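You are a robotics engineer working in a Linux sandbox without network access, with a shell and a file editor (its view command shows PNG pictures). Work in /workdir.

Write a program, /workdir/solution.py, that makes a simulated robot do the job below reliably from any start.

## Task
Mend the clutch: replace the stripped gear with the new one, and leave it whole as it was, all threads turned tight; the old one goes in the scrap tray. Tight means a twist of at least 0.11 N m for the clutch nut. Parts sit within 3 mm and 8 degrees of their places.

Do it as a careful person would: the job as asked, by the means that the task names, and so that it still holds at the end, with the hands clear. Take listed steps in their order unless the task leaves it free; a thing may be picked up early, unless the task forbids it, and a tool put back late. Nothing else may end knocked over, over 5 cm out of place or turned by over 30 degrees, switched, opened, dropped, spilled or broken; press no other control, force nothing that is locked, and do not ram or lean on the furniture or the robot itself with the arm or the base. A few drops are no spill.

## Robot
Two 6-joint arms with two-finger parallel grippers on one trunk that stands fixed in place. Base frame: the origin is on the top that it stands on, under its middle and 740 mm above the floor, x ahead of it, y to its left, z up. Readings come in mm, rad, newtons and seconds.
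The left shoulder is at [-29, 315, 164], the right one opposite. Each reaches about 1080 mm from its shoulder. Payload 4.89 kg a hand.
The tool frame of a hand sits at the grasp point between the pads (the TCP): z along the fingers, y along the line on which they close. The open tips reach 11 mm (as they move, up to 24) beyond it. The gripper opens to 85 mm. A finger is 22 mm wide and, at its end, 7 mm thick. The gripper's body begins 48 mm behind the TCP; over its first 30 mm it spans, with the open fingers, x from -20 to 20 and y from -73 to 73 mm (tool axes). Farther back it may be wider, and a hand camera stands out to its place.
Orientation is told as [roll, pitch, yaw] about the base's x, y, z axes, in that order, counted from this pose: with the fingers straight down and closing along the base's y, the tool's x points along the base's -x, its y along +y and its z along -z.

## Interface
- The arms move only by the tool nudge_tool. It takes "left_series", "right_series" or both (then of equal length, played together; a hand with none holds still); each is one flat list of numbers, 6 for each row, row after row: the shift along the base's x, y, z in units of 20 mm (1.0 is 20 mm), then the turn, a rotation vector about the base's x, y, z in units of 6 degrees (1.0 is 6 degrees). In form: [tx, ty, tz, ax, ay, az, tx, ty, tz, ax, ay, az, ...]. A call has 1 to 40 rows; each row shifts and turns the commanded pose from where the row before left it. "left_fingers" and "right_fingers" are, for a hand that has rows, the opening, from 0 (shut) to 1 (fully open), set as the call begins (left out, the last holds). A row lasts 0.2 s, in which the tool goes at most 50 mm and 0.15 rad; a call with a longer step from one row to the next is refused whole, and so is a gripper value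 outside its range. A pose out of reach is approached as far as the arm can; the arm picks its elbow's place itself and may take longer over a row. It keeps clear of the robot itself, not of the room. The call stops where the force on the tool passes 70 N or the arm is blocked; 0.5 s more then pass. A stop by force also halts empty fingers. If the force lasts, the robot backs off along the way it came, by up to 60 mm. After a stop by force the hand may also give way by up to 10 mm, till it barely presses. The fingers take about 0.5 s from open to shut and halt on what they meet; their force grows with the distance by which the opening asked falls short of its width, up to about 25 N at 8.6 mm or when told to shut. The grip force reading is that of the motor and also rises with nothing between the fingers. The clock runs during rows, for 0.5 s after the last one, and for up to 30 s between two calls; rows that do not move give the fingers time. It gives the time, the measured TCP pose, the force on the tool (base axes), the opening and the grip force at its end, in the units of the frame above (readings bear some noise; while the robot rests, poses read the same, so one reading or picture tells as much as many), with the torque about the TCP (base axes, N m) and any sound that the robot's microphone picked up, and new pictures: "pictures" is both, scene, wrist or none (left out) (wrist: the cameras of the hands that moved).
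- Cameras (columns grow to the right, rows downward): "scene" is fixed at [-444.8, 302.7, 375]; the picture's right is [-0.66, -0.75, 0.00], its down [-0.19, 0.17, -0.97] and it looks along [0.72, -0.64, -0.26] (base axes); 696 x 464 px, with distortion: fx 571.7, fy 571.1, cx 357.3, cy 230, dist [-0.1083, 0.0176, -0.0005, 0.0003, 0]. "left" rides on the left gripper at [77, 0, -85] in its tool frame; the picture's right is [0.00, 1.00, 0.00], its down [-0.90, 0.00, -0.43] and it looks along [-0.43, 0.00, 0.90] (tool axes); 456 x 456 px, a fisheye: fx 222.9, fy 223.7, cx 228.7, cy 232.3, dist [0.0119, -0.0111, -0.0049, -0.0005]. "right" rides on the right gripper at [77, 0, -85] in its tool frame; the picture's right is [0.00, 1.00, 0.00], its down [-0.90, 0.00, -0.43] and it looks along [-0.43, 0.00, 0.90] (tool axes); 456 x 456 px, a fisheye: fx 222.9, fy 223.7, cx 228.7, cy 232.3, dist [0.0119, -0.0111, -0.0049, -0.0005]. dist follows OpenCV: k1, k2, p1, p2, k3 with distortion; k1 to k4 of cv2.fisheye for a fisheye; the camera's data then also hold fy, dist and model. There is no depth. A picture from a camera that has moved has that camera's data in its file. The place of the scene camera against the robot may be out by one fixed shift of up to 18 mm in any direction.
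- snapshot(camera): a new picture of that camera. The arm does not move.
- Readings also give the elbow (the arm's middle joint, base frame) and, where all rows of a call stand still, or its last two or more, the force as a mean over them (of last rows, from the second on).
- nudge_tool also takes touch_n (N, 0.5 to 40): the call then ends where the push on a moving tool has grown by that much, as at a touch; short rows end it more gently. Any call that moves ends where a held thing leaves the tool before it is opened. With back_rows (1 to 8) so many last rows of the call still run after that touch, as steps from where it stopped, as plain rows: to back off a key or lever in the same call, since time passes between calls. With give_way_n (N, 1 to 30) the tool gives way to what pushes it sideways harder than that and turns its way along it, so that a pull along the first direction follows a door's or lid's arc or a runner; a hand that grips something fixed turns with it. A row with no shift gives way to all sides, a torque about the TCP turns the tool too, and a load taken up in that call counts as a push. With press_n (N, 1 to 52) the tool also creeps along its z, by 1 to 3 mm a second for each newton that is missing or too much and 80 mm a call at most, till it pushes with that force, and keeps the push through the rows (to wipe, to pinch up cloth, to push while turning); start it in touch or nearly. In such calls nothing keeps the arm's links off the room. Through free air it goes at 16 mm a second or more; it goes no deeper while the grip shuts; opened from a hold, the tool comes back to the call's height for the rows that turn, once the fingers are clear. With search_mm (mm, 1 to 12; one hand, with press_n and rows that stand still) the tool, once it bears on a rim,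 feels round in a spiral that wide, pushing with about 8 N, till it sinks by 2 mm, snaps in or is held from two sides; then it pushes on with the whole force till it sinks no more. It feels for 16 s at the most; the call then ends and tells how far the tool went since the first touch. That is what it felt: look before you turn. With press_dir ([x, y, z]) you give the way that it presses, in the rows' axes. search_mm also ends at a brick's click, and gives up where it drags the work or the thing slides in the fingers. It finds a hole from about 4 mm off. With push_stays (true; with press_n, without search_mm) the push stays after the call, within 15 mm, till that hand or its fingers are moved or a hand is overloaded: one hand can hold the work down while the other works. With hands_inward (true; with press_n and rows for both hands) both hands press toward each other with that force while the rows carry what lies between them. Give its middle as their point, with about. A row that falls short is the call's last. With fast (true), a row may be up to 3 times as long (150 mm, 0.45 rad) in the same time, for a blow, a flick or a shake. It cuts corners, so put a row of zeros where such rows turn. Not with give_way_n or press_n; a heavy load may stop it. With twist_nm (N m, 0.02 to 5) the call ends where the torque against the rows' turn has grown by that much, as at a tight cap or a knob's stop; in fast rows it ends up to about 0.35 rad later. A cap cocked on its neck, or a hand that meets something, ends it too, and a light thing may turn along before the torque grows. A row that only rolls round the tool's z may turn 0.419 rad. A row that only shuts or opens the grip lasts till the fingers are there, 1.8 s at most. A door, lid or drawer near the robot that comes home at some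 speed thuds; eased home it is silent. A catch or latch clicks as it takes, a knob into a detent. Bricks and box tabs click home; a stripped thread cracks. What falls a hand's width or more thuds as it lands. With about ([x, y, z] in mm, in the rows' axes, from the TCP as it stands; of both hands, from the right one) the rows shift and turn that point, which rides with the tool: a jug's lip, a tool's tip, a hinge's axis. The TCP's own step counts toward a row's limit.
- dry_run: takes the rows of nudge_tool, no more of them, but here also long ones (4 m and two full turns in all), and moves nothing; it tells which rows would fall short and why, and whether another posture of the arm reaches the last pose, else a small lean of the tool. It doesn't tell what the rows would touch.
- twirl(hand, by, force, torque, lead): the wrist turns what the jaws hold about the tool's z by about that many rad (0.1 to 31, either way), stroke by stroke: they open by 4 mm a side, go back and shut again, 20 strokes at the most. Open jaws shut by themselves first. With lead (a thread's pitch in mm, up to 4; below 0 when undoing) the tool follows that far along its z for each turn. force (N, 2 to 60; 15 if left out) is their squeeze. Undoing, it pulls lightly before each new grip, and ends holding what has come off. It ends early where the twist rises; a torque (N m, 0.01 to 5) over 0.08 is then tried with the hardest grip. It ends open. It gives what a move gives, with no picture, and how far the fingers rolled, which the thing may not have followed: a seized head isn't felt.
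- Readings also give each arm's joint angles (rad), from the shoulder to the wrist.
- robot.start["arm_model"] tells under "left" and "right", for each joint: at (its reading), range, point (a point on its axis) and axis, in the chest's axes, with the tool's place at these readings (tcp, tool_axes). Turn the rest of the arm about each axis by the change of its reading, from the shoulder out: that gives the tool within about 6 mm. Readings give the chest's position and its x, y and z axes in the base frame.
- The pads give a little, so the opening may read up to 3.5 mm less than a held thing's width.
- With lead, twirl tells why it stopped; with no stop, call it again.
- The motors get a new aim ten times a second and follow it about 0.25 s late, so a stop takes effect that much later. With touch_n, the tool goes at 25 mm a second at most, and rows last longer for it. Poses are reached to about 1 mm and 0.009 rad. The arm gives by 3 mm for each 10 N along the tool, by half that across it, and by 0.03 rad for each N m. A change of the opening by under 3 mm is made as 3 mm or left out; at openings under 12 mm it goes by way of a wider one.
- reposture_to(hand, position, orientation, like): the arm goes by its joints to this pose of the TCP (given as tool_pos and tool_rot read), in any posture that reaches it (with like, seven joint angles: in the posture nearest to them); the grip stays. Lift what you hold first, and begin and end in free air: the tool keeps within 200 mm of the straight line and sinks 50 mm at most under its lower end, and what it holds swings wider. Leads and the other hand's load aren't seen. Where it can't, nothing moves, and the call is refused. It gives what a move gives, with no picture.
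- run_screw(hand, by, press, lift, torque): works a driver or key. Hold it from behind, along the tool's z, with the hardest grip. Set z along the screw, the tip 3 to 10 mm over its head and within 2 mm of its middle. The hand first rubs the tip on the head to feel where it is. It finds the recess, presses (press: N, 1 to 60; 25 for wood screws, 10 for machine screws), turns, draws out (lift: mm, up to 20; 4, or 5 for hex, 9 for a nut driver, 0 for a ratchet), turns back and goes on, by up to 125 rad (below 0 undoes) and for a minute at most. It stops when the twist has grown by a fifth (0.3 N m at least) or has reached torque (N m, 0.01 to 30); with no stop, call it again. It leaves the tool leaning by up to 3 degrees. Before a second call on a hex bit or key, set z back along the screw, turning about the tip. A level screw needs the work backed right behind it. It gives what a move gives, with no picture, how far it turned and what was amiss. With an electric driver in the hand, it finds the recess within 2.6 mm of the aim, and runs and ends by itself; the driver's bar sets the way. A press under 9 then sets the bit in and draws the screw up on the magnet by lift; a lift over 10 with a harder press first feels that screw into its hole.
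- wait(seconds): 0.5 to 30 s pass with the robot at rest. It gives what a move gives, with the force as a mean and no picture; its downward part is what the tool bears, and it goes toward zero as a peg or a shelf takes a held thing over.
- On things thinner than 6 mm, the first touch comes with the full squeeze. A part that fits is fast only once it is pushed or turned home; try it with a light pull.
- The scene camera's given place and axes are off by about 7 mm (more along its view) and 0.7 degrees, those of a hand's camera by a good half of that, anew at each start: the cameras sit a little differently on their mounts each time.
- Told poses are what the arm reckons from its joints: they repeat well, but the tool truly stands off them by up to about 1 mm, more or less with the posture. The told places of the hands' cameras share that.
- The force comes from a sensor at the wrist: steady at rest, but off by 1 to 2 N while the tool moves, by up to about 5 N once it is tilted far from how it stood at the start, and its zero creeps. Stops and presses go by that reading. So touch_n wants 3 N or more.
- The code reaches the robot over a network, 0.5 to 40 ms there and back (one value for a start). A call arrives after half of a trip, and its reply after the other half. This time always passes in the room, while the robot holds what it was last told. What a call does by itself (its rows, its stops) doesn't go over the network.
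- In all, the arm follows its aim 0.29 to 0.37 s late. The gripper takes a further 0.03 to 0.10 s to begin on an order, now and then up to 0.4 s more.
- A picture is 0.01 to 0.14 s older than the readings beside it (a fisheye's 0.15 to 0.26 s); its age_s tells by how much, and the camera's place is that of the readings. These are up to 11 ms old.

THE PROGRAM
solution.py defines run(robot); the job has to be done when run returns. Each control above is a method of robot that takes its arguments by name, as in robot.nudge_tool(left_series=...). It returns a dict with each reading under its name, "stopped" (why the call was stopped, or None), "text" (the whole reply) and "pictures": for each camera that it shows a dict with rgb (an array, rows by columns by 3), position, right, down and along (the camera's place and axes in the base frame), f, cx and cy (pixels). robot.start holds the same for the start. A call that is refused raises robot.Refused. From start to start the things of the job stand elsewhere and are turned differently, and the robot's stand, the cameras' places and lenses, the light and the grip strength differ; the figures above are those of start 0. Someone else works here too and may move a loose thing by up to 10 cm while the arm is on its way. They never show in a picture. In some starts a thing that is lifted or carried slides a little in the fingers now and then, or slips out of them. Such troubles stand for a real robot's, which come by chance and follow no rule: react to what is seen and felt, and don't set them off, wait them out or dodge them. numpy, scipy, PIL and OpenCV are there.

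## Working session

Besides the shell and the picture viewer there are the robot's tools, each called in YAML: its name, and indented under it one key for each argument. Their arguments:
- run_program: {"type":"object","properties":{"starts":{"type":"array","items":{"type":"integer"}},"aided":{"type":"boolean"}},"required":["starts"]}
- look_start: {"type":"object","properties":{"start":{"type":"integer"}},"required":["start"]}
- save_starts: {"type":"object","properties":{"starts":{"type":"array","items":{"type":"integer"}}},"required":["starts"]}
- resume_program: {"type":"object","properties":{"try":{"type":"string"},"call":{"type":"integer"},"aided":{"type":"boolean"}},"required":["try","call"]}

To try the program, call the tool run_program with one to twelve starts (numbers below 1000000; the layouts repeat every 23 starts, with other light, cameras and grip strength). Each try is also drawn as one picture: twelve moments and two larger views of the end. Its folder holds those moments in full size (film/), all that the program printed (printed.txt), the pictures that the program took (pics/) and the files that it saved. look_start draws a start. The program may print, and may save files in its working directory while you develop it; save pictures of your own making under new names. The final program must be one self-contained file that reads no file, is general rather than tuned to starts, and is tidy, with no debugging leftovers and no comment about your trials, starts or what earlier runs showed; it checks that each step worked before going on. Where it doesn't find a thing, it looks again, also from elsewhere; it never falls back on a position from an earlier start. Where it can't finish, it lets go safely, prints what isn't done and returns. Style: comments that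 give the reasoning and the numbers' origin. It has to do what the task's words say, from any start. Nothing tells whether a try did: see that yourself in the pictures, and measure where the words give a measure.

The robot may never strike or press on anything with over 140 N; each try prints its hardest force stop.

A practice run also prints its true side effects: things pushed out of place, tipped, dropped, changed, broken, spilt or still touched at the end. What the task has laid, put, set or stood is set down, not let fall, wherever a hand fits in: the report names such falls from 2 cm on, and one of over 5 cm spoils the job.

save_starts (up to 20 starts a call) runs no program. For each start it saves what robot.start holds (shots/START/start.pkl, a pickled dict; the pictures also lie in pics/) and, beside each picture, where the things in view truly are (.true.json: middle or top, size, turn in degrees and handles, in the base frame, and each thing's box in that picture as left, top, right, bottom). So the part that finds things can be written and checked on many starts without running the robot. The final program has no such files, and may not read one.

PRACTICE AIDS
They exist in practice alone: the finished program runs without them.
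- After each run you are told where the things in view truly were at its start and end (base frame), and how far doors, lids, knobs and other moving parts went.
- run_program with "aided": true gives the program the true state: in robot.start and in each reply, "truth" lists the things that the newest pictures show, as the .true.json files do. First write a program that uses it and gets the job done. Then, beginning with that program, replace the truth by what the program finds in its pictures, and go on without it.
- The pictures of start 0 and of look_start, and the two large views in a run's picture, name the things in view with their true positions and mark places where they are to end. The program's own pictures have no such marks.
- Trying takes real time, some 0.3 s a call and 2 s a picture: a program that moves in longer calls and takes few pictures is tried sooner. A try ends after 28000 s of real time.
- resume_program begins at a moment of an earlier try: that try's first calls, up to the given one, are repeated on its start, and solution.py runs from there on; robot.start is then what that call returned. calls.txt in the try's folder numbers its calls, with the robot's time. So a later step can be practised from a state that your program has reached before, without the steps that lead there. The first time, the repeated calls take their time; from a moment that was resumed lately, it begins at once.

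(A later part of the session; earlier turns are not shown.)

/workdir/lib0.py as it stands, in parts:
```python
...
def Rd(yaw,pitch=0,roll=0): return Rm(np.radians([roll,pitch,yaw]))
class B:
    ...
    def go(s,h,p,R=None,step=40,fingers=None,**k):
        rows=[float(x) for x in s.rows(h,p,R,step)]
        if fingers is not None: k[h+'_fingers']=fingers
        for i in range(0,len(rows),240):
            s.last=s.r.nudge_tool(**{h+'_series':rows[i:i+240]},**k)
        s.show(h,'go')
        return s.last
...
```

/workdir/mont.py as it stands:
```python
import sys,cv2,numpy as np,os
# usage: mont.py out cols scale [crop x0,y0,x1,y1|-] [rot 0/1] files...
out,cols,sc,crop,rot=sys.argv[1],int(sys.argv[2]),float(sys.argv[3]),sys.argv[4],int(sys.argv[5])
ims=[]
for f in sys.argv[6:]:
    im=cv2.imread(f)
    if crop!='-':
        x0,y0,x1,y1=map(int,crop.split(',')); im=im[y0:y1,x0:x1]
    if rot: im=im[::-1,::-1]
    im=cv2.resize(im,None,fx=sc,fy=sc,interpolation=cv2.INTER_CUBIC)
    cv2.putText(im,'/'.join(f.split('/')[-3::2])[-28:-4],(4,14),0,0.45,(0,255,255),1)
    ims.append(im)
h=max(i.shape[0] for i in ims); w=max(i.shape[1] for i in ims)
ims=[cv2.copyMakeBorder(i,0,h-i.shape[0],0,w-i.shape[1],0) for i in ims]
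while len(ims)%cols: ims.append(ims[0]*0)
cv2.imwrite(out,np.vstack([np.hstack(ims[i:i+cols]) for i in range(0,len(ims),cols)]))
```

View /workdir/v/b.jpg

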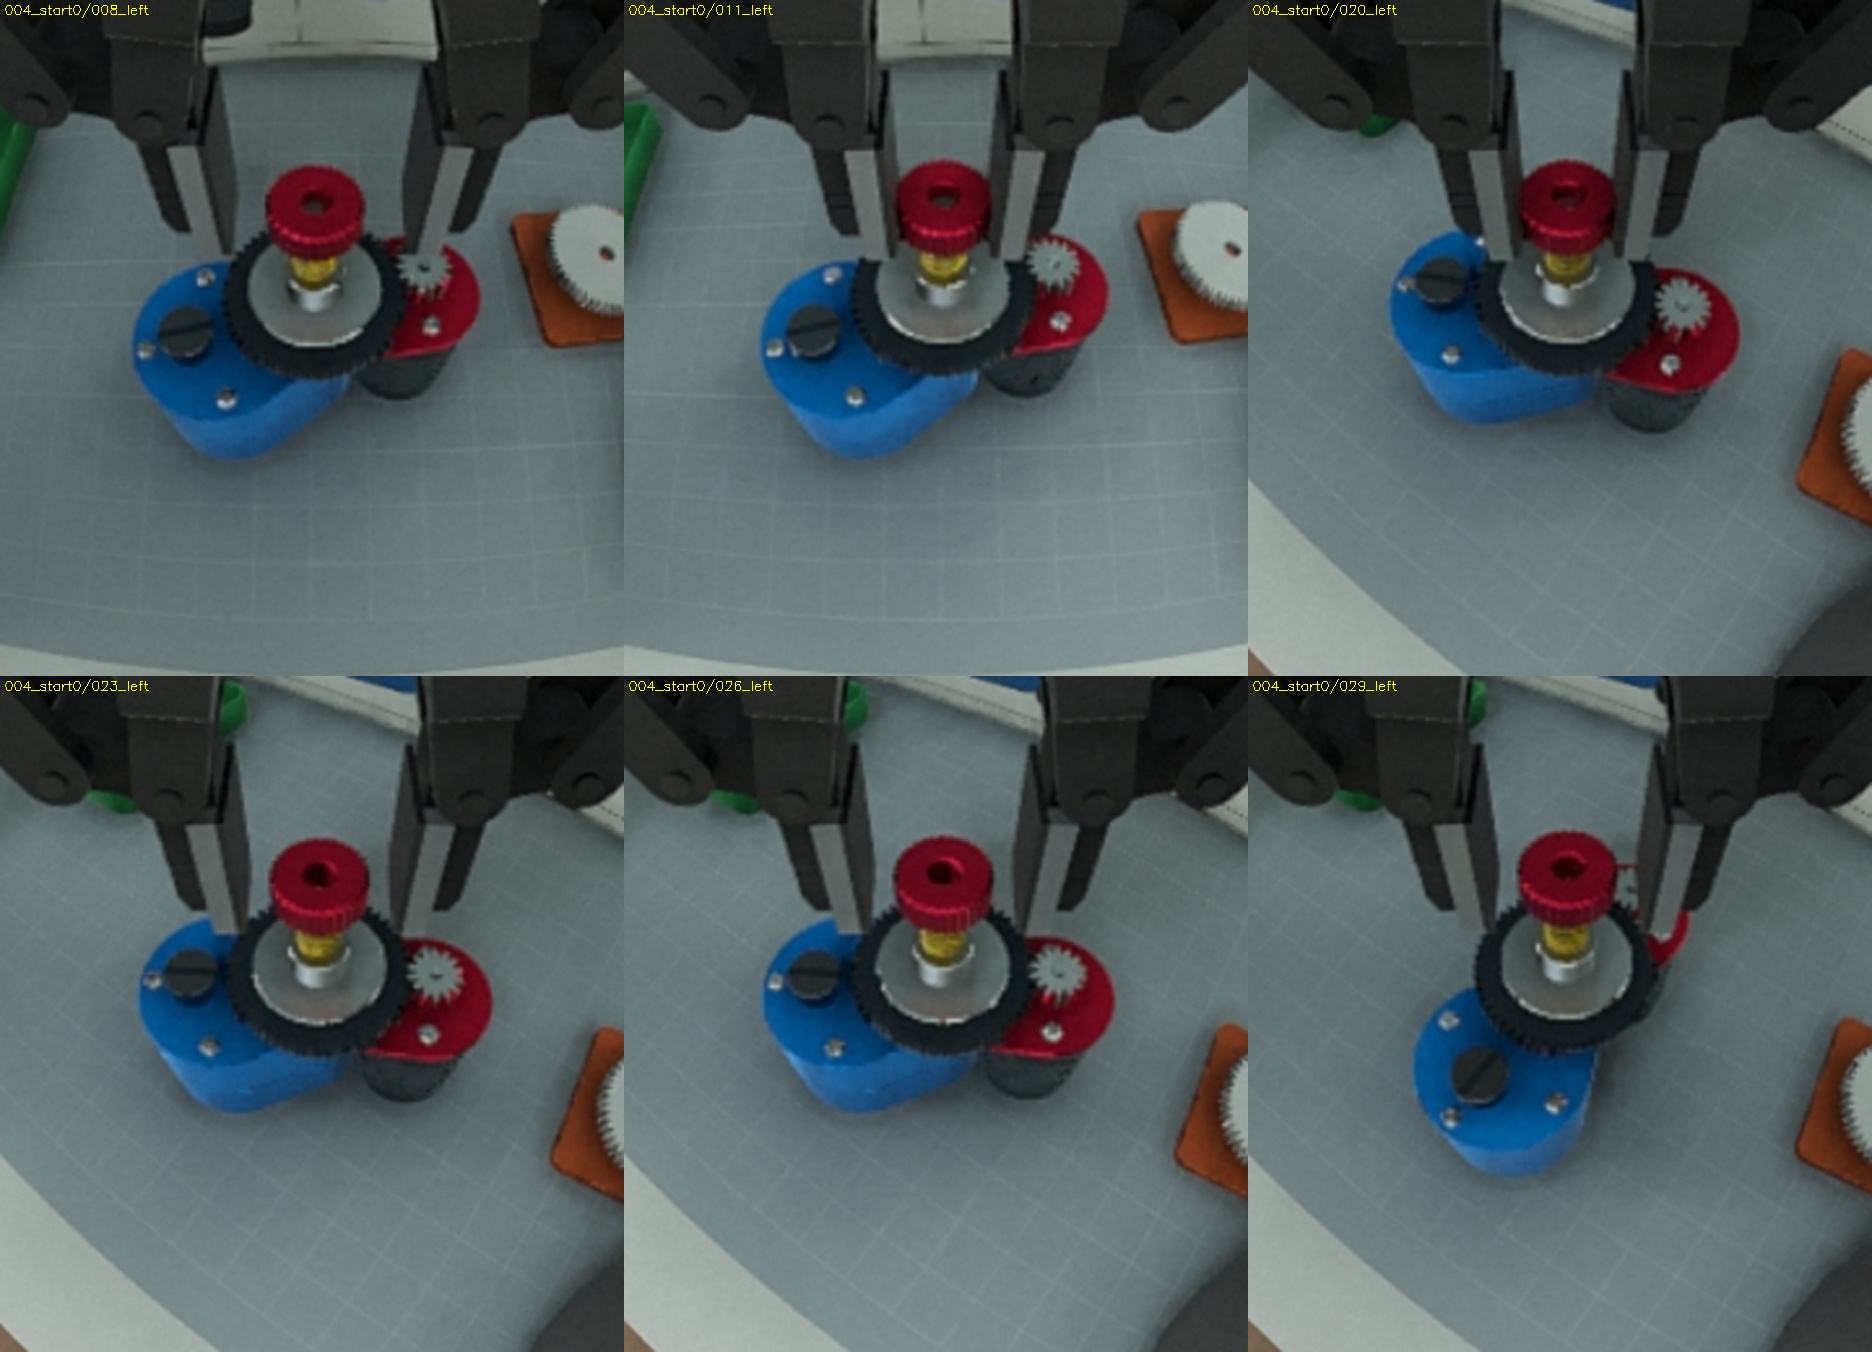

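```bash
cd /workdir; cat > ex.py <<'E'
import time
def tr(r,names=('drive unit','clutch nut')):
    print('      ',[(t['name'][-4:],t['centre'],t['yaw'],t['tilt']) for t in r.get('truth',[]) if t['name'] in names])
def run(robot):
    t0=time.time()
    b=B(robot)
    b.go('right',[200,-850,330],Rd(-40))
    b.go('right',[-130,-780,330],Rd(-100))
    b.go('left',[200,-180,330],Rd(0))
    b.go('left',[109,-221,200],Rd(0),fingers=0.45)
    def rel(d,n=1,extra=0,**k):
        p0=np.array(b.last['left_tool_pos']); r0=np.array(b.last['left_tool_rot'])
        b.last=robot.nudge_tool(left_series=[d[0]/20/n,d[1]/20/n,d[2]/20/n,0,0,0]*n+[0]*6*extra,**k)
        print('rel',d,n,extra,k,'->',np.round(np.array(b.last['left_tool_pos'])-p0,1),b.last['left_tool_pos'],b.last['left_tool_rot'],b.last['time_s'])
    for d in [(0,0,0),(0.3,0,0),(0.3,0,0),(0.3,0,0),(-0.3,0,0),(-0.3,0,0),(-0.3,0,0),(0,0.3,0),(0,0.3,0),(0,-0.3,0),(0,-0.3,0),(0,0,0),(0.1,0,0),(0.1,0,0),(0.1,0,0),(1,0,0),(-1,0,0),(0,0,-1),(0,0,-1),(0,0,-1),(0,0,-5),(0,0,-5),(0,0,-5),(0,0,5),(0,0,5),(0,0,0)]:
        rel(d)
    for i in range(3):
        rel((0,0,-20),10); rel((0,0,0)); rel((0,0,20),10,2)
    for i in range(3):
        rel((0,0,-10),2,touch_n=4); rel((0,0,10),2,touch_n=4)
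    print('real',time.time()-t0)
E
cat lib0.py ex.py > solution.py
```

```text
(no output)
```

run_program:
  starts: [0]
  aided: true

```text
start 0: the program ran to its end; ended at 59 s after 45 calls; force stops 0; side effects: none; picture: runs/005_start0/film.png
truly, at the start (base frame, mm): drive unit middle [109.0, -219.0, 51.0], turned -76.0 degrees; new gear middle [155.0, -342.0, 17.0], turned -84.0 degrees; pressure plate middle [109.0, -221.0, 71.0], turned -76.0 degrees; clutch spring middle [109.0, -221.0, 85.0], turned -76.0 degrees; clutch nut middle [109.0, -221.0, 98.0], turned -76.0 degrees; stripped gear middle [109.0, -221.0, 62.0], turned -76.0 degrees; scrap tray top [200.0, -25.0, 4.0], turned -90.0 degrees; leaflet middle [382.0, -156.0, 133.0], turned -87.0 degrees; scrap tray middle [200.0, -25.0, 11.0], turned -90.0 degrees
truly, at the end (base frame, mm): drive unit middle [109.0, -219.0, 51.0], turned -76.0 degrees; new gear middle [155.0, -342.0, 17.0], turned -84.0 degrees; pressure plate middle [109.0, -221.0, 71.0], turned -76.0 degrees; clutch spring middle [109.0, -221.0, 85.0], turned -76.0 degrees; clutch nut middle [109.0, -221.0, 98.0], turned -76.0 degrees; stripped gear middle [109.0, -221.0, 62.0], turned -76.0 degrees; scrap tray top [200.0, -25.0, 4.0], turned -90.0 degrees; gear stand middle [155.0, -342.0, 9.0], turned -84.0 degrees; scrap tray middle [200.0, -25.0, 11.0], turned -90.0 degrees; leaflet middle [382.0, -156.0, 133.0], turned -87.0 degrees
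220.3, 200.5] [0.0, 0.0, 0.002] 21.5
rel (0.1, 0, 0) 1 0 {} -> [ 0.9 -0.8  0. ] [110.1, -221.1, 200.5] [0.0, 0.0, 0.002] 22.4
rel (1, 0, 0) 1 0 {} -> [0. 0. 0.] [110.1, -221.1, 200.5] [0.0, 0.0, 0.002] 23.4
rel (-1, 0, 0) 1 0 {} -> [0. 0. 0.] [110.1, -221.1, 200.5] [0.0, 0.0, 0.002] 24.3
rel (0, 0, -1) 1 0 {} -> [ 0.   0.  -1.1] [110.1, -221.1, 199.4] [0.0, 0.0, 0.002] 25.2
rel (0, 0, -1) 1 0 {} -> [ 0.   0.  -1.1] [110.1, -221.1, 198.3] [0.0, 0.0, 0.002] 26.1
rel (0, 0, -1) 1 0 {} -> [ 0.2 -0.1 -1. ] [110.3, -221.2, 197.3] [0.0, 0.0, 0.002] 27.0
rel (0, 0, -5) 1 0 {} -> [-0.3 -0.1 -4.6] [110.0, -221.3, 192.7] [0.0, 0.0, 0.002] 27.9
rel (0, 0, -5) 1 0 {} -> [-0.2  0.  -5.1] [109.8, -221.3, 187.6] [0.0, 0.0, 0.002] 28.8
rel (0, 0, -5) 1 0 {} -> [ 0.3  0.3 -5.1] [110.1, -221.0, 182.5] [0.0, 0.0, 0.002] 29.7
rel (0, 0, 5) 1 0 {} -> [ 0.  -0.3  4.8] [110.1, -221.3, 187.3] [0.0, 0.0, 0.002] 30.6
rel (0, 0, 5) 1 0 {} -> [0.2 0.2 5.1] [110.3, -221.1, 192.4] [0.0, 0.0, 0.002] 31.5
rel (0, 0, 0) 1 0 {} -> [ 0.  -0.1  0. ] [110.3, -221.2, 192.4] [0.0, 0.0, 0.002] 32.4
rel (0, 0, -20) 10 0 {} -> [ -0.1  -0.1 -19.4] [110.2, -221.3, 173.0] [0.0, 0.0, 0.002] 35.1
rel (0, 0, 0) 1 0 {} -> [0. 0. 0.] [110.2, -221.3, 173.0] [0.0, 0.0, 0.002] 36.0
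rel (0, 0, 20) 10 2 {} -> [-0.7 -0.6 19.5] [109.5, -221.9, 192.5] [0.0, 0.0, 0.002] 39.1
rel (0, 0, -20) 10 0 {} -> [  0.5   0.7 -19.5] [110.0, -221.2, 173.0] [0.0, 0.0, 0.002] 41.8
rel (0, 0, 0) 1 0 {} -> [0. 0. 0.] [110.0, -221.2, 173.0] [0.0, 0.0, 0.002] 42.8
rel (0, 0, 20) 10 2 {} -> [ 0.2  0.  19.2] [110.2, -221.2, 192.2] [0.0, 0.0, 0.002] 45.9
rel (0, 0, -20) 10 0 {} -> [ -0.3   0.  -19.5] [109.9, -221.2, 172.7] [0.0, 0.0, 0.002] 48.6
rel (0, 0, 0) 1 0 {} -> [0. 0. 0.] [109.9, -221.2, 172.7] [0.0, 0.0, 0.002] 49.5
rel (0, 0, 20) 10 2 {} -> [ 0.1 -0.1 19.9] [110.0, -221.3, 192.6] [0.0, 0.0, 0.002] 52.6
rel (0, 0, -10) 2 0 {'touch_n': 4} -> [  0.    0.1 -10.2] [110.0, -221.2, 182.4] [0.0, 0.0, 0.002] 53.7
rel (0, 0, 10) 2 0 {'touch_n': 4} -> [ 0.3 -0.2 10. ] [110.3, -221.4, 192.4] [0.0, 0.0, 0.002] 54.8
rel (0, 0, -10) 2 0 {'touch_n': 4} -> [ -0.7   0.6 -10. ] [109.6, -220.8, 182.4] [0.0, 0.0, 0.002] 55.9
rel (0, 0, 10) 2 0 {'touch_n': 4} -> [ 0.1 -0.5 10.2] [109.7, -221.3, 192.6] [0.0, 0.0, 0.002] 57.0
rel (0, 0, -10) 2 0 {'touch_n': 4} -> [  0.2   0.2 -10. ] [109.9, -221.1, 182.6] [0.0, 0.0, 0.002] 58.1
rel (0, 0, 10) 2 0 {'touch_n': 4} -> [ 0.  -0.1  9.8] [109.9, -221.2, 192.4] [0.0, 0.0, 0.002] 59.2
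real 12.447457790374756
```

```bash
cd /workdir; cat $(ls -d runs/* | tail -1)/printed.txt | cut -c1-150
```

```text
go t 2.7 [200.2, -850.2, 330.3] [0.002, 0.0, -0.695] F [-0.1, 0.3, -0.4] T [-0.04, -0.01, 0.03] w 85.3 0.0 q [-1.557, -0.14, 0.0, 1.742, 1.6, 1.569, -
go t 5.2 [-130.5, -779.9, 330.3] [0.0, 0.005, -1.747] F [-0.4, -0.2, 0.3] T [0.04, -0.05, 0.03] w 85.3 0.0 q [-2.391, -0.253, 0.0, 1.831, 1.573, 1.573
go t 7.1 [199.8, -180.0, 329.9] [0.002, -0.002, 0.0] F [0.7, 0.6, 0.3] T [-0.09, 0.12, 0.01] w 85.3 0.2 q [1.124, 0.262, 0.0, 1.316, 1.576, 1.573, 1.1
go t 8.8 [109.0, -221.0, 200.3] [0.002, -0.002, 0.002] F [0.6, 0.1, 0.3] T [-0.02, 0.08, 0.03] w 38.8 0.2 q [1.285, 0.374, 0.0, 1.501, 1.873, 1.573, 1
rel (0, 0, 0) 1 0 {} -> [0.1 0.  0.3] [109.1, -221.0, 200.6] [0.0, 0.0, 0.002] 9.8
rel (0.3, 0, 0) 1 0 {} -> [ 0.6 -0.6 -0.1] [109.7, -221.6, 200.5] [0.0, 0.0, 0.002] 10.7
rel (0.3, 0, 0) 1 0 {} -> [0.  0.  0.1] [109.7, -221.6, 200.6] [0.0, 0.0, 0.002] 11.6
rel (0.3, 0, 0) 1 0 {} -> [0.5 0.5 0. ] [110.2, -221.1, 200.6] [0.0, 0.0, 0.002] 12.5
rel (-0.3, 0, 0) 1 0 {} -> [-0.1  0.  -0.2] [110.1, -221.1, 200.4] [0.0, 0.0, 0.002] 13.4
rel (-0.3, 0, 0) 1 0 {} -> [0. 0. 0.] [110.1, -221.1, 200.4] [0.0, 0.0, 0.002] 14.3
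rel (-0.3, 0, 0) 1 0 {} -> [0. 0. 0.] [110.1, -221.1, 200.4] [0.0, 0.0, 0.002] 15.2
rel (0, 0.3, 0) 1 0 {} -> [-1.   0.8  0.2] [109.1, -220.3, 200.6] [0.0, 0.0, 0.002] 16.1
rel (0, 0.3, 0) 1 0 {} -> [ 0.1  0.  -0.1] [109.2, -220.3, 200.5] [0.0, 0.0, 0.002] 17.0
rel (0, -0.3, 0) 1 0 {} -> [-0.1  0.   0. ] [109.1, -220.3, 200.5] [0.0, 0.0, 0.002] 17.9
rel (0, -0.3, 0) 1 0 {} -> [0.1 0.  0. ] [109.2, -220.3, 200.5] [0.0, 0.0, 0.002] 18.8
rel (0, 0, 0) 1 0 {} -> [0. 0. 0.] [109.2, -220.3, 200.5] [0.0, 0.0, 0.002] 19.7
rel (0.1, 0, 0) 1 0 {} -> [-0.1  0.   0. ] [109.1, -220.3, 200.5] [0.0, 0.0, 0.002] 20.6
rel (0.1, 0, 0) 1 0 {} -> [0.1 0.  0. ] [109.2, -220.3, 200.5] [0.0, 0.0, 0.002] 21.5
rel (0.1, 0, 0) 1 0 {} -> [ 0.9 -0.8  0. ] [110.1, -221.1, 200.5] [0.0, 0.0, 0.002] 22.4
rel (1, 0, 0) 1 0 {} -> [0. 0. 0.] [110.1, -221.1, 200.5] [0.0, 0.0, 0.002] 23.4
rel (-1, 0, 0) 1 0 {} -> [0. 0. 0.] [110.1, -221.1, 200.5] [0.0, 0.0, 0.002] 24.3
rel (0, 0, -1) 1 0 {} -> [ 0.   0.  -1.1] [110.1, -221.1, 199.4] [0.0, 0.0, 0.002] 25.2
rel (0, 0, -1) 1 0 {} -> [ 0.   0.  -1.1] [110.1, -221.1, 198.3] [0.0, 0.0, 0.002] 26.1
rel (0, 0, -1) 1 0 {} -> [ 0.2 -0.1 -1. ] [110.3, -221.2, 197.3] [0.0, 0.0, 0.002] 27.0
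rel (0, 0, -5) 1 0 {} -> [-0.3 -0.1 -4.6] [110.0, -221.3, 192.7] [0.0, 0.0, 0.002] 27.9
rel (0, 0, -5) 1 0 {} -> [-0.2  0.  -5.1] [109.8, -221.3, 187.6] [0.0, 0.0, 0.002] 28.8
rel (0, 0, -5) 1 0 {} -> [ 0.3  0.3 -5.1] [110.1, -221.0, 182.5] [0.0, 0.0, 0.002] 29.7
rel (0, 0, 5) 1 0 {} -> [ 0.  -0.3  4.8] [110.1, -221.3, 187.3] [0.0, 0.0, 0.002] 30.6
rel (0, 0, 5) 1 0 {} -> [0.2 0.2 5.1] [110.3, -221.1, 192.4] [0.0, 0.0, 0.002] 31.5
rel (0, 0, 0) 1 0 {} -> [ 0.  -0.1  0. ] [110.3, -221.2, 192.4] [0.0, 0.0, 0.002] 32.4
rel (0, 0, -20) 10 0 {} -> [ -0.1  -0.1 -19.4] [110.2, -221.3, 173.0] [0.0, 0.0, 0.002] 35.1
rel (0, 0, 0) 1 0 {} -> [0. 0. 0.] [110.2, -221.3, 173.0] [0.0, 0.0, 0.002] 36.0
rel (0, 0, 20) 10 2 {} -> [-0.7 -0.6 19.5] [109.5, -221.9, 192.5] [0.0, 0.0, 0.002] 39.1
rel (0, 0, -20) 10 0 {} -> [  0.5   0.7 -19.5] [110.0, -221.2, 173.0] [0.0, 0.0, 0.002] 41.8
rel (0, 0, 0) 1 0 {} -> [0. 0. 0.] [110.0, -221.2, 173.0] [0.0, 0.0, 0.002] 42.8
rel (0, 0, 20) 10 2 {} -> [ 0.2  0.  19.2] [110.2, -221.2, 192.2] [0.0, 0.0, 0.002] 45.9
rel (0, 0, -20) 10 0 {} -> [ -0.3   0.  -19.5] [109.9, -221.2, 172.7] [0.0, 0.0, 0.002] 48.6
rel (0, 0, 0) 1 0 {} -> [0. 0. 0.] [109.9, -221.2, 172.7] [0.0, 0.0, 0.002] 49.5
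rel (0, 0, 20) 10 2 {} -> [ 0.1 -0.1 19.9] [110.0, -221.3, 192.6] [0.0, 0.0, 0.002] 52.6
rel (0, 0, -10) 2 0 {'touch_n': 4} -> [  0.    0.1 -10.2] [110.0, -221.2, 182.4] [0.0, 0.0, 0.002] 53.7
rel (0, 0, 10) 2 0 {'touch_n': 4} -> [ 0.3 -0.2 10. ] [110.3, -221.4, 192.4] [0.0, 0.0, 0.002] 54.8
rel (0, 0, -10) 2 0 {'touch_n': 4} -> [ -0.7   0.6 -10. ] [109.6, -220.8, 182.4] [0.0, 0.0, 0.002] 55.9
rel (0, 0, 10) 2 0 {'touch_n': 4} -> [ 0.1 -0.5 10.2] [109.7, -221.3, 192.6] [0.0, 0.0, 0.002] 57.0
rel (0, 0, -10) 2 0 {'touch_n': 4} -> [  0.2   0.2 -10. ] [109.9, -221.1, 182.6] [0.0, 0.0, 0.002] 58.1
rel (0, 0, 10) 2 0 {'touch_n': 4} -> [ 0.  -0.1  9.8] [109.9, -221.2, 192.4] [0.0, 0.0, 0.002] 59.2
real 12.447457790374756
```

```bash
cd /workdir; cat > lib0.py <<'E'
import numpy as np, cv2, pickle, os, time
from scipy.spatial.transform import Rotation as Rot
R0=np.diag([-1.,1,-1])
def Rm(rpy): return Rot.from_euler('xyz',rpy).as_matrix()@R0
def Rd(yaw,pitch=0,roll=0): return Rm(np.radians([roll,pitch,yaw]))
STD=('time_s','left_tool','left_wrist','left_ft','left_grip','left_grasp','left_joint','left_elbow','right_','chest','left_mean','left joints allow')
class B:
    def __init__(s,robot):
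        s.r=robot; s.last=robot.start; s.cmd={}
        for h in('left','right'): s.sync(h)
    def pose(s,h='left'): return np.array(s.last[h+'_tool_pos']),Rm(s.last[h+'_tool_rot'])
    def sync(s,h='left'): s.cmd[h]=s.pose(h)
    def show(s,h='left',tag=''):
        l=s.last
        ex=[x for x in l['text'].split('\n') if not x.startswith(STD)]
        print(tag,'t',l['time_s'],l[h+'_tool_pos'],l[h+'_tool_rot'],'F',l.get(h+'_mean force',l[h+'_wrist_force']),'T',l[h+'_ft_torque'],'w',l[h+'_grip_width'],l[h+'_grasp_force'],'q7',l[h+'_joint angles'][6],ex or '')
    def raw(s,rows,h='left',fingers=None,tag='',**k):
        rows=np.array(rows,float).reshape(-1,6)
        if fingers is not None: k[h+'_fingers']=fingers
        s.last=s.r.nudge_tool(**{h+'_series':[float(x) for x in (rows/[20,20,20,6,6,6]).ravel()]},**k)
        p,R=s.cmd[h]
        for r in rows: p=p+r[:3]; R=Rot.from_rotvec(np.radians(r[3:])).as_matrix()@R
        s.cmd[h]=(p,R)
        if s.last['stopped'] or 'press_n' in k or np.linalg.norm(s.pose(h)[0]-p)>5: s.sync(h)
        if tag is not None: s.show(h,tag)
        return s.last
    def go(s,p,R=None,h='left',step=40,still=0,**k):
        p0,R0_=s.cmd[h]
        if R is None: R=R0_
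        d=np.array(p,float)-p0; w=Rot.from_matrix(R@R0_.T).as_rotvec()
        n=int(max(1,np.ceil(np.linalg.norm(d)/step),np.ceil(np.linalg.norm(w)/0.14)))
        k.setdefault('tag','go')
        return s.raw([np.r_[d/n,np.degrees(w)/n]]*n+[np.zeros(6)]*still,h,**k)
    def rel(s,d,**k): return s.go(s.cmd[k.get('h','left')][0]+d,**k)
    def roll(s,deg,dz=0,step=23,**k):
        n=int(np.ceil(abs(deg)/step)); k.setdefault('tag','roll')
        return s.raw([[0,0,dz/n,0,0,deg/n]]*n,**k)
    def grip(s,mm,**k):
        k.setdefault('tag','grip')
        return s.raw([[0]*6]*2,fingers=mm/85,**k)
    def snap(s,c='left',names=()):
        r=s.r.snapshot(camera=c); tr(r,names); return r['pictures'][c]
def tr(r,names=('drive unit','clutch nut')):
    if names: print('      ',[(t['name'],t['centre'],t['yaw'],t['tilt']) for t in r.get('truth',[]) if t['name'] in names and 'centre' in t])
ALL=('drive unit','clutch nut','clutch spring','pressure plate','stripped gear','new gear')
E
cat > ex.py <<'E'
def run(robot):
    t0=time.time()
    b=B(robot)
    b.go([200,-850,330],Rd(-40),h='right')
    b.go([-130,-780,330],Rd(-100),h='right')
    b.go([200,-180,330],Rd(0))
    b.go([109,-221,160],Rd(0),fingers=0.45)
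    b.roll(-200)
    b.go([109,-221,119],step=10)
    for i in range(12):
        b.grip(0)
        b.raw([[0]*6]*3,press_n=10,tag='press')
        b.roll(270,press_n=10)
        b.raw([[0]*6]*3,press_n=1,tag='unpress')
        b.snap(names=ALL[:2])
        z=b.pose()[0][2]
        b.rel([0,0,3],still=3); b.snap(names=ALL[:2])
        b.rel([0,0,-3])
        b.grip(32)
        b.roll(-270)
    print('real',time.time()-t0)
E
cat lib0.py ex.py > solution.py
```

```text
(no output)
```

run_program:
  starts: [0]
  aided: true

```text
start 0: the program ran to its end; ended at 184 s after 126 calls; force stops 0; side effects: none; picture: runs/006_start0/film.png
truly, at the start (base frame, mm): drive unit middle [109.0, -219.0, 51.0], turned -76.0 degrees; new gear middle [155.0, -342.0, 17.0], turned -84.0 degrees; pressure plate middle [109.0, -221.0, 71.0], turned -76.0 degrees; clutch spring middle [109.0, -221.0, 85.0], turned -76.0 degrees; clutch nut middle [109.0, -221.0, 98.0], turned -76.0 degrees; stripped gear middle [109.0, -221.0, 62.0], turned -76.0 degrees; scrap tray top [200.0, -25.0, 4.0], turned -90.0 degrees; leaflet middle [382.0, -156.0, 133.0], turned -87.0 degrees; scrap tray middle [200.0, -25.0, 11.0], turned -90.0 degrees
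truly, at the end (base frame, mm): drive unit middle [108.0, -219.0, 51.0], turned -75.0 degrees; new gear middle [155.0, -342.0, 17.0], turned -84.0 degrees; pressure plate middle [109.0, -221.0, 72.0], turned -75.0 degrees; clutch spring middle [109.0, -221.0, 85.0], turned -75.0 degrees; clutch nut middle [109.0, -222.0, 104.0], turned -66.0 degrees; stripped gear middle [109.0, -221.0, 62.0], turned -75.0 degrees; scrap tray top [200.0, -25.0, 4.0], turned -90.0 degrees; gear stand middle [155.0, -342.0, 9.0], turned -84.0 degrees; scrap tray middle [200.0, -25.0, 11.0], turned -90.0 degrees; leaflet middle [382.0, -156.0, 133.0], turned -87.0 degrees
] [-0.004, -0.002, 2.796] F [0.5, 0.4, -0.1] T [-0.07, 0.07, 0.01] w 32.1 0.1 q7 -2.201 
grip t 156.8 [108.8, -221.5, 113.6] [-0.004, -0.002, 2.796] F [0.4, 0.28, 0.17] T [-0.01, 0.05, 0.02] w 21.1 24.7 q7 -2.203 
press t 158.1 [108.8, -221.7, 113.2] [0.0, 0.0, 2.796] F [-0.19, 2.5, 9.55] T [0.01, 0.06, 0.02] w 20.9 24.4 q7 -2.203 
roll t 161.6 [109.2, -221.6, 112.9] [-0.005, 0.0, 1.215] F [-0.3, 3.5, 11.5] T [-0.08, -0.04, 0.01] w 20.9 25.3 q7 2.501 
unpress t 162.9 [108.7, -220.8, 113.3] [-0.004, -0.002, 1.218] F [0.44, 0.51, 2.97] T [-0.11, -0.05, 0.02] w 20.9 24.8 q7 2.505 
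       [('drive unit', [108.0, -219.0, 51.0], -75.0, 0), ('clutch nut', [109.0, -221.0, 104.0], 24.0, 0)]
go t 164.4 [108.7, -221.0, 116.0] [-0.004, -0.002, 1.218] F [-0.23, 0.55, -0.41] T [-0.05, -0.06, 0.01] w 20.9 24.9 q7 2.505 
       [('drive unit', [108.0, -219.0, 51.0], -75.0, 0), ('clutch nut', [109.0, -221.0, 107.0], 24.0, 0)]
go t 165.3 [108.6, -221.1, 113.1] [-0.004, -0.002, 1.218] F [-0.1, 0.7, 0.3] T [-0.11, -0.04, 0.01] w 20.9 24.6 q7 2.505 
grip t 166.6 [108.6, -221.1, 113.0] [-0.004, -0.002, 1.227] F [0.03, 0.73, 0.12] T [-0.11, 0.01, 0.0] w 32.1 0.0 q7 2.513 
roll t 169.7 [108.6, -221.1, 112.9] [-0.003, -0.001, 2.792] F [0.2, 0.3, 0.3] T [-0.05, 0.04, 0.01] w 32.1 0.0 q7 -2.204 
grip t 171.0 [108.6, -221.1, 112.9] [-0.003, -0.001, 2.792] F [0.14, 0.28, 0.44] T [-0.07, 0.05, 0.01] w 20.9 24.2 q7 -2.206 
press t 172.3 [108.6, -221.3, 112.9] [-0.002, 0.0, 2.792] F [-0.4, 2.44, 9.21] T [-0.03, 0.06, 0.01] w 20.9 24.6 q7 -2.206 
roll t 175.8 [109.1, -221.6, 112.5] [-0.003, 0.002, 1.217] F [0.1, 4.2, 11.3] T [-0.07, 0.07, -0.01] w 20.9 24.9 q7 2.503 
unpress t 177.1 [109.0, -221.4, 112.6] [-0.002, 0.0, 1.22] F [0.62, 1.1, 2.93] T [-0.11, 0.05, 0.0] w 20.9 24.9 q7 2.505 
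       [('drive unit', [108.0, -219.0, 51.0], -75.0, 0), ('clutch nut', [109.0, -222.0, 104.0], -66.0, 0)]
go t 178.6 [108.8, -221.5, 115.1] [-0.002, 0.0, 1.22] F [0.27, 0.57, -0.24] T [-0.07, 0.04, 0.02] w 20.9 24.5 q7 2.505 
       [('drive unit', [108.0, -219.0, 51.0], -75.0, 0), ('clutch nut', [109.0, -222.0, 107.0], -66.0, 0)]
go t 179.6 [109.0, -221.6, 112.5] [-0.002, 0.0, 1.22] F [0.5, 0.4, 1.0] T [-0.04, 0.06, 0.02] w 20.9 25.4 q7 2.505 
grip t 180.8 [109.0, -221.6, 112.5] [-0.002, 0.0, 1.22] F [0.53, 0.39, 0.09] T [-0.05, 0.1, 0.01] w 32.1 0.1 q7 2.505 
roll t 184.0 [108.9, -221.6, 112.2] [-0.002, -0.002, 2.794] F [0.5, 0.0, -0.5] T [0.02, 0.06, 0.01] w 32.1 0.2 q7 -2.203 
real 135.40245485305786
```

```bash
cd /workdir; cat $(ls -d runs/* | tail -1)/printed.txt | cut -c1-250 | head -70
```

```text
go t 2.7 [200.2, -850.2, 330.3] [0.002, 0.0, -0.695] F [-0.1, 0.3, -0.4] T [-0.04, -0.01, 0.03] w 85.3 0.0 q7 -0.862 ["right joints allow a turn about the tool's z of: [3.84, -2.094]"]
go t 5.2 [-130.5, -779.9, 330.3] [0.0, 0.004, -1.742] F [-0.2, -0.3, 0.5] T [0.05, -0.02, 0.03] w 85.3 0.0 q7 -0.651 ["right joints allow a turn about the tool's z of: [3.665, -2.269]"]
go t 7.1 [199.5, -180.1, 330.7] [0.002, -0.002, 0.0] F [0.7, 0.6, 0.3] T [-0.09, 0.12, 0.01] w 85.3 0.2 q7 1.126 
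go t 8.8 [109.0, -221.2, 160.3] [0.002, -0.002, 0.002] F [0.6, 0.2, 0.3] T [-0.02, 0.08, 0.03] w 38.8 0.0 q7 1.286 
roll t 11.3 [108.9, -221.1, 160.1] [0.002, 0.0, 2.794] F [0.8, 0.4, 0.6] T [-0.05, 0.13, 0.02] w 38.8 0.0 q7 -2.204 
go t 13.1 [108.9, -221.3, 119.0] [0.0, 0.0, 2.796] F [0.6, 0.2, 0.8] T [-0.02, 0.08, 0.02] w 38.8 0.1 q7 -2.203 
grip t 14.4 [109.0, -221.4, 119.1] [0.002, 0.0, 2.796] F [1.12, 0.13, 1.06] T [-0.05, 0.08, 0.02] w 22.0 24.6 q7 -2.203 
press t 15.7 [109.0, -221.4, 119.0] [0.002, 0.0, 2.796] F [0.57, 2.32, 8.56] T [0.06, 0.11, 0.02] w 22.0 24.7 q7 -2.203 
roll t 19.1 [109.1, -221.3, 119.3] [-0.005, -0.002, 1.22] F [2.0, 1.4, 11.3] T [-0.06, 0.09, 0.0] w 22.0 24.6 q7 2.506 
unpress t 20.4 [108.6, -220.8, 119.3] [-0.005, -0.004, 1.222] F [1.01, 0.59, 3.25] T [-0.05, 0.02, 0.01] w 22.0 25.2 q7 2.51 
       [('drive unit', [108.0, -219.0, 51.0], -77.0, 0), ('clutch nut', [109.0, -221.0, 99.0], -167.0, 0)]
go t 22.0 [108.8, -220.8, 121.1] [-0.004, -0.002, 1.224] F [0.49, 0.58, -3.88] T [-0.1, 0.0, 0.0] w 22.0 25.2 q7 2.51 
       [('drive unit', [108.0, -219.0, 52.0], -77.0, 0), ('clutch nut', [109.0, -221.0, 101.0], -167.0, 0)]
go t 22.9 [108.9, -221.1, 119.5] [-0.005, -0.002, 1.224] F [0.1, 0.7, 0.5] T [-0.07, 0.04, 0.0] w 22.0 24.2 q7 2.51 
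grip t 24.2 [108.9, -221.0, 119.5] [-0.002, 0.005, 1.223] F [0.51, 0.62, 0.59] T [-0.05, 0.1, 0.0] w 32.1 0.1 q7 2.506 
roll t 27.3 [108.9, -221.4, 119.0] [0.0, 0.002, 2.791] F [-0.1, 0.8, 0.2] T [-0.12, 0.0, 0.02] w 32.1 0.0 q7 -2.206 
grip t 28.6 [109.0, -221.2, 118.8] [0.0, 0.0, 2.791] F [0.47, 1.17, 0.63] T [-0.09, 0.01, 0.01] w 22.0 25.1 q7 -2.208 
press t 29.9 [108.8, -221.1, 118.0] [0.0, 0.002, 2.791] F [0.27, 2.87, 7.9] T [-0.05, 0.08, -0.01] w 22.0 24.8 q7 -2.208 
roll t 33.4 [108.5, -221.7, 118.2] [0.0, 0.005, 1.218] F [-1.7, 0.0, 9.8] T [-0.05, 0.09, 0.0] w 22.0 25.2 q7 2.501 
unpress t 34.7 [109.1, -221.2, 118.3] [-0.002, 0.003, 1.222] F [-0.44, -0.2, 3.31] T [-0.09, 0.0, 0.0] w 22.0 24.4 q7 2.505 
       [('drive unit', [109.0, -219.0, 51.0], -76.0, 0), ('clutch nut', [109.0, -221.0, 100.0], 104.0, 0)]
go t 36.2 [108.9, -221.2, 119.7] [0.0, 0.005, 1.222] F [0.3, 1.01, -3.66] T [-0.16, 0.04, 0.01] w 22.0 24.4 q7 2.505 
       [('drive unit', [109.0, -219.0, 52.0], -76.0, 0), ('clutch nut', [109.0, -221.0, 102.0], 104.0, 0)]
go t 37.1 [109.0, -221.0, 118.4] [0.0, 0.003, 1.222] F [0.0, 1.0, 0.4] T [-0.12, 0.01, 0.02] w 22.0 25.1 q7 2.505 
grip t 38.4 [109.0, -221.0, 118.3] [0.0, 0.003, 1.222] F [0.04, 0.97, 0.45] T [-0.15, -0.01, 0.01] w 31.6 0.1 q7 2.505 
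roll t 41.5 [109.1, -221.5, 118.4] [-0.002, -0.002, 2.794] F [0.5, 0.4, 0.4] T [-0.07, 0.07, -0.01] w 31.6 0.0 q7 -2.204 
grip t 42.9 [109.3, -221.5, 118.4] [-0.002, -0.002, 2.792] F [0.98, 0.1, 0.47] T [-0.08, 0.05, -0.02] w 22.0 24.8 q7 -2.206 
press t 44.2 [109.3, -221.4, 118.2] [0.0, 0.002, 2.793] F [2.06, 0.7, 9.38] T [0.02, 0.01, -0.03] w 22.0 24.5 q7 -2.206 
roll t 47.6 [108.7, -221.6, 118.3] [-0.002, 0.0, 1.218] F [0.3, 2.8, 9.7] T [0.04, 0.04, -0.02] w 21.6 24.7 q7 2.503 
unpress t 48.9 [108.7, -221.6, 118.3] [0.0, 0.0, 1.222] F [0.45, 0.75, 2.96] T [-0.07, 0.02, -0.01] w 21.6 24.8 q7 2.506 
       [('drive unit', [108.0, -219.0, 51.0], -76.0, 0), ('clutch nut', [109.0, -221.0, 101.0], 15.0, 0)]
go t 50.5 [108.6, -221.5, 120.2] [0.0, 0.0, 1.222] F [0.26, 0.37, -4.24] T [-0.07, 0.06, 0.0] w 21.6 24.5 q7 2.506 
       [('drive unit', [108.0, -219.0, 52.0], -76.0, 0), ('clutch nut', [109.0, -221.0, 102.0], 15.0, 0)]
go t 51.4 [108.5, -221.6, 118.5] [-0.002, 0.0, 1.222] F [0.1, 1.3, 0.5] T [-0.09, 0.05, 0.01] w 21.6 24.8 q7 2.506 
grip t 52.7 [108.5, -221.6, 118.5] [-0.002, 0.0, 1.222] F [0.13, 0.77, 0.08] T [-0.09, 0.05, 0.0] w 31.6 0.1 q7 2.506 
roll t 55.8 [109.1, -220.8, 118.3] [0.001, 0.0, 2.794] F [0.3, 0.6, 0.0] T [-0.08, 0.05, 0.01] w 31.6 0.0 q7 -2.206 
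grip t 57.1 [108.9, -220.9, 118.4] [0.001, 0.0, 2.793] F [0.03, 0.21, -0.05] T [-0.1, 0.08, -0.01] w 21.6 25.0 q7 -2.206 
press t 58.4 [109.2, -221.2, 117.3] [0.001, 0.0, 2.793] F [-0.18, 2.71, 8.58] T [0.03, 0.08, -0.02] w 21.6 24.6 q7 -2.206 
roll t 61.9 [108.7, -221.7, 117.7] [-0.003, 0.004, 1.218] F [-1.8, 0.4, 8.5] T [-0.1, 0.06, -0.01] w 21.6 24.3 q7 2.505 
unpress t 63.2 [108.4, -221.5, 117.8] [-0.004, 0.002, 1.222] F [-0.25, 1.32, 3.34] T [-0.17, 0.02, -0.01] w 21.6 24.5 q7 2.508 
       [('drive unit', [108.0, -219.0, 51.0], -76.0, 0), ('clutch nut', [109.0, -221.0, 101.0], -73.0, 0)]
go t 64.7 [108.4, -221.3, 118.4] [-0.004, 0.002, 1.223] F [0.25, 0.95, -4.64] T [-0.16, 0.04, 0.02] w 21.6 24.4 q7 2.51 
       [('drive unit', [108.0, -219.0, 51.0], -76.0, 0), ('clutch nut', [109.0, -221.0, 102.0], -73.0, 0)]
go t 65.6 [108.5, -221.6, 117.5] [-0.002, 0.002, 1.222] F [0.7, 0.7, -0.2] T [-0.1, 0.08, 0.0] w 21.6 24.4 q7 2.508 
grip t 66.9 [108.5, -221.5, 116.7] [-0.002, 0.002, 1.222] F [0.44, 0.65, -0.07] T [-0.11, 0.06, 0.02] w 32.3 0.1 q7 2.508 
roll t 70.0 [108.7, -221.3, 117.0] [0.0, -0.003, 2.793] F [0.4, 0.0, 0.2] T [-0.01, 0.06, 0.02] w 32.3 0.0 q7 -2.206 
grip t 71.3 [108.8, -221.2, 117.0] [0.002, -0.003, 2.793] F [0.41, 0.83, 0.92] T [-0.09, 0.04, 0.02] w 21.6 24.7 q7 -2.208 
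press t 72.6 [108.8, -221.2, 117.0] [0.002, -0.002, 2.791] F [-0.1, 2.87, 8.24] T [0.0, 0.02, 0.0] w 21.6 24.8 q7 -2.208 
roll t 76.1 [108.7, -221.2, 116.9] [-0.002, 0.002, 1.215] F [0.0, 2.7, 9.0] T [0.03, 0.09, -0.01] w 21.1 24.6 q7 2.501 
unpress t 77.4 [108.7, -221.2, 116.9] [0.0, 0.002, 1.218] F [0.51, 0.91, 2.54] T [-0.07, 0.18, 0.0] w 21.1 24.8 q7 2.503 
       [('drive unit', [108.0, -219.0, 51.0], -76.0, 0), ('clutch nut', [109.0, -221.0, 102.0], -159.0, 0)]
go t 78.9 [108.6, -221.0, 118.3] [-0.002, 0.002, 1.218] F [-0.07, 0.2, -4.18] T [-0.04, 0.01, 0.01] w 21.1 24.2 q7 2.503 
       [('drive unit', [109.0, -220.0, 52.0], -76.0, 1), ('clutch nut', [109.0, -221.0, 104.0], -158.0, 1)]
go t 79.9 [109.1, -221.6, 117.5] [-0.002, 0.002, 1.218] F [1.0, -0.7, 0.9] T [-0.01, 0.01, -0.02] w 21.1 25.2 q7 2.503 
grip t 81.2 [108.4, -220.9, 116.6] [-0.002, 0.002, 1.218] F [0.5, -0.16, 0.23] T [0.01, 0.05, 0.0] w 32.3 0.1 q7 2.505 
roll t 84.3 [108.9, -221.3, 116.3] [0.0, -0.003, 2.794] F [0.5, -0.3, -0.4] T [0.06, 0.07, 0.01] w 32.3 0.1 q7 -2.204 
grip t 85.6 [108.9, -221.2, 116.4] [0.002, -0.002, 2.794] F [0.66, 0.84, 0.2] T [-0.12, 0.06, 0.0] w 21.1 24.6 q7 -2.206 
press t 86.9 [108.9, -221.2, 115.8] [0.002, -0.002, 2.794] F [-0.11, 3.13, 8.96] T [0.05, 0.09, -0.01] w 21.1 25.0 q7 -2.206 
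roll t 90.4 [109.7, -221.0, 115.9] [-0.007, -0.002, 1.218] F [2.8, 1.9, 10.6] T [0.0, 0.09, 0.0] w 21.1 24.8 q7 2.505 
unpress t 91.7 [108.7, -220.8, 116.1] [-0.004, -0.004, 1.222] F [1.78, 0.48, 3.27] T [-0.02, 0.04, 0.0] w 21.1 24.9 q7 2.508 
       [('drive unit', [108.0, -220.0, 51.0], -75.0, 0), ('clutch nut', [109.0, -222.0, 103.0], 113.0, 0)]
go t 93.2 [108.8, -220.8, 117.4] [-0.004, -0.002, 1.222] F [0.44, -0.15, -4.41] T [0.03, 0.06, 0.01] w 21.1 24.9 q7 2.508 
       [('drive unit', [109.0, -220.0, 52.0], -75.0, 1), ('clutch nut', [109.0, -222.0, 105.0], 113.0, 1)]
go t 94.1 [109.1, -221.2, 116.3] [-0.002, -0.002, 1.222] F [1.4, -0.9, 1.4] T [0.01, 0.1, 0.02] w 21.1 25.1 q7 2.508 
grip t 95.4 [109.0, -221.3, 115.4] [-0.002, -0.002, 1.222] F [0.59, 0.36, 0.03] T [-0.06, 0.06, 0.04] w 32.3 0.0 q7 2.508 
roll t 98.5 [109.0, -221.4, 116.0] [0.0, -0.002, 2.793] F [0.1, 0.8, -0.2] T [-0.1, 0.02, 0.02] w 32.3 0.1 q7 -2.206 
grip t 99.8 [108.9, -221.4, 116.0] [0.0, 0.0, 2.791] F [-0.16, 0.57, 0.0] T [-0.09, 0.05, 0.0] w 21.1 24.7 q7 -2.208 
press t 101.1 [108.9, -221.5, 115.7] [0.002, 0.0, 2.791] F [-0.72, 3.3, 9.35] T [-0.06, 0.04, 0.01] w 21.1 25.2 q7 -2.206 
roll t 104.6 [109.2, -221.4, 116.1] [-0.003, 0.0, 1.218] F [1.8, 3.0, 9.9] T [0.0, 0.02, -0.02] w 21.1 25.2 q7 2.503 
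unpress t 105.9 [109.3, -221.3, 116.1] [-0.002, 0.0, 1.22] F [0.89, 1.06, 2.82] T [-0.03, 0.01, -0.01] w 21.1 24.5 q7 2.505 
```

```bash
cd /workdir; R=$(ls -d runs/* | tail -1); grep -E "drive unit|^go" $R/printed.txt | cut -c1-130 | sed -n 28,48p; grep -n "" $R/calls.txt | sed -n 100,130p | tr '\n' ';'; P=$R/pics; python3 mont.py v/b.jpg 3 4 150,170,310,350 1 $(ls $P/*_left.png | tail -6)
```

```text
       [('drive unit', [109.0, -220.0, 52.0], -75.0, 1), ('clutch nut', [109.0, -222.0, 105.0], 113.0, 1)]
go t 94.1 [109.1, -221.2, 116.3] [-0.002, -0.002, 1.222] F [1.4, -0.9, 1.4] T [0.01, 0.1, 0.02] w 21.1 25.1 q7 2.508 
       [('drive unit', [109.0, -220.0, 51.0], -75.0, 0), ('clutch nut', [109.0, -222.0, 104.0], 24.0, 0)]
go t 107.4 [109.1, -221.0, 117.8] [-0.002, 0.0, 1.222] F [0.15, 0.16, -4.32] T [-0.04, 0.03, 0.01] w 21.1 24.5 q7 2.506 
       [('drive unit', [109.0, -220.0, 52.0], -75.0, 0), ('clutch nut', [109.0, -222.0, 105.0], 24.0, 0)]
go t 108.3 [109.3, -221.1, 115.8] [0.0, 0.0, 1.222] F [0.4, 0.9, -0.1] T [-0.07, 0.03, 0.0] w 21.1 24.5 q7 2.505 
       [('drive unit', [109.0, -220.0, 51.0], -75.0, 0), ('clutch nut', [109.0, -221.0, 104.0], -66.0, 0)]
go t 121.7 [109.2, -220.9, 118.3] [-0.001, 0.0, 1.22] F [-0.02, 0.92, -0.63] T [-0.17, -0.04, -0.01] w 21.1 24.5 q7 2.505 
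       [('drive unit', [109.0, -220.0, 51.0], -75.0, 0), ('clutch nut', [109.0, -221.0, 107.0], -66.0, 0)]
go t 122.6 [109.1, -221.0, 115.5] [-0.001, 0.0, 1.22] F [0.0, 1.2, 0.8] T [-0.15, -0.03, 0.02] w 21.1 24.9 q7 2.505 
       [('drive unit', [109.0, -220.0, 51.0], -75.0, 0), ('clutch nut', [109.0, -222.0, 104.0], -157.0, 0)]
go t 135.9 [109.1, -221.2, 117.0] [-0.005, -0.002, 1.218] F [-0.06, 0.32, -0.41] T [0.01, -0.03, 0.0] w 21.1 24.5 q7 2.505 
       [('drive unit', [109.0, -220.0, 51.0], -75.0, 0), ('clutch nut', [109.0, -222.0, 107.0], -157.0, 0)]
go t 136.8 [108.9, -221.3, 114.6] [-0.003, -0.002, 1.218] F [0.0, 0.6, 0.9] T [-0.05, 0.02, 0.02] w 21.1 25.0 q7 2.505 
       [('drive unit', [109.0, -220.0, 51.0], -75.0, 0), ('clutch nut', [109.0, -221.0, 104.0], 113.0, 0)]
go t 150.2 [108.9, -221.4, 116.6] [-0.004, 0.0, 1.22] F [0.04, 0.42, 0.09] T [-0.03, 0.02, 0.02] w 21.1 24.9 q7 2.506 
       [('drive unit', [109.0, -220.0, 51.0], -75.0, 0), ('clutch nut', [109.0, -221.0, 107.0], 113.0, 0)]
go t 151.1 [108.8, -221.5, 114.1] [-0.005, 0.0, 1.22] F [0.3, 1.0, 2.5] T [-0.12, 0.03, 0.03] w 21.1 24.9 q7 2.506 
       [('drive unit', [108.0, -219.0, 51.0], -75.0, 0), ('clutch nut', [109.0, -221.0, 104.0], 24.0, 0)]
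go t 164.4 [108.7, -221.0, 116.0] [-0.004, -0.002, 1.218] F [-0.23, 0.55, -0.41] T [-0.05, -0.06, 0.01] w 20.9 24.9 q7 2.505 
       [('drive unit', [108.0, -219.0, 51.0], -75.0, 0), ('clutch nut', [109.0, -221.0, 107.0], 24.0, 0)]
100:100 148.6 s nudge_tool;101:101 148.6 s snapshot;102:102 150.2 s nudge_tool;103:103 150.2 s snapshot;104:104 151.1 s nudge_tool;105:105 152.4 s nudge_tool;106:106 155.5 s nudge_tool;107:107 156.8 s nudge_tool;108:108 158.1 s nudge_tool;109:109 161.6 s nudge_tool;110:110 162.9 s nudge_tool;111:111 162.9 s snapshot;112:112 164.4 s nudge_tool;113:113 164.4 s snapshot;114:114 165.3 s nudge_tool;115:115 166.6 s nudge_tool;116:116 169.7 s nudge_tool;117:117 171.0 s nudge_tool;118:118 172.3 s nudge_tool;119:119 175.8 s nudge_tool;120:120 177.1 s nudge_tool;121:121 177.1 s snapshot;122:122 178.6 s nudge_tool;123:123 178.6 s snapshot;124:124 179.6 s nudge_tool;125:125 180.8 s nudge_tool;126:126 184.0 s nudge_tool;
```

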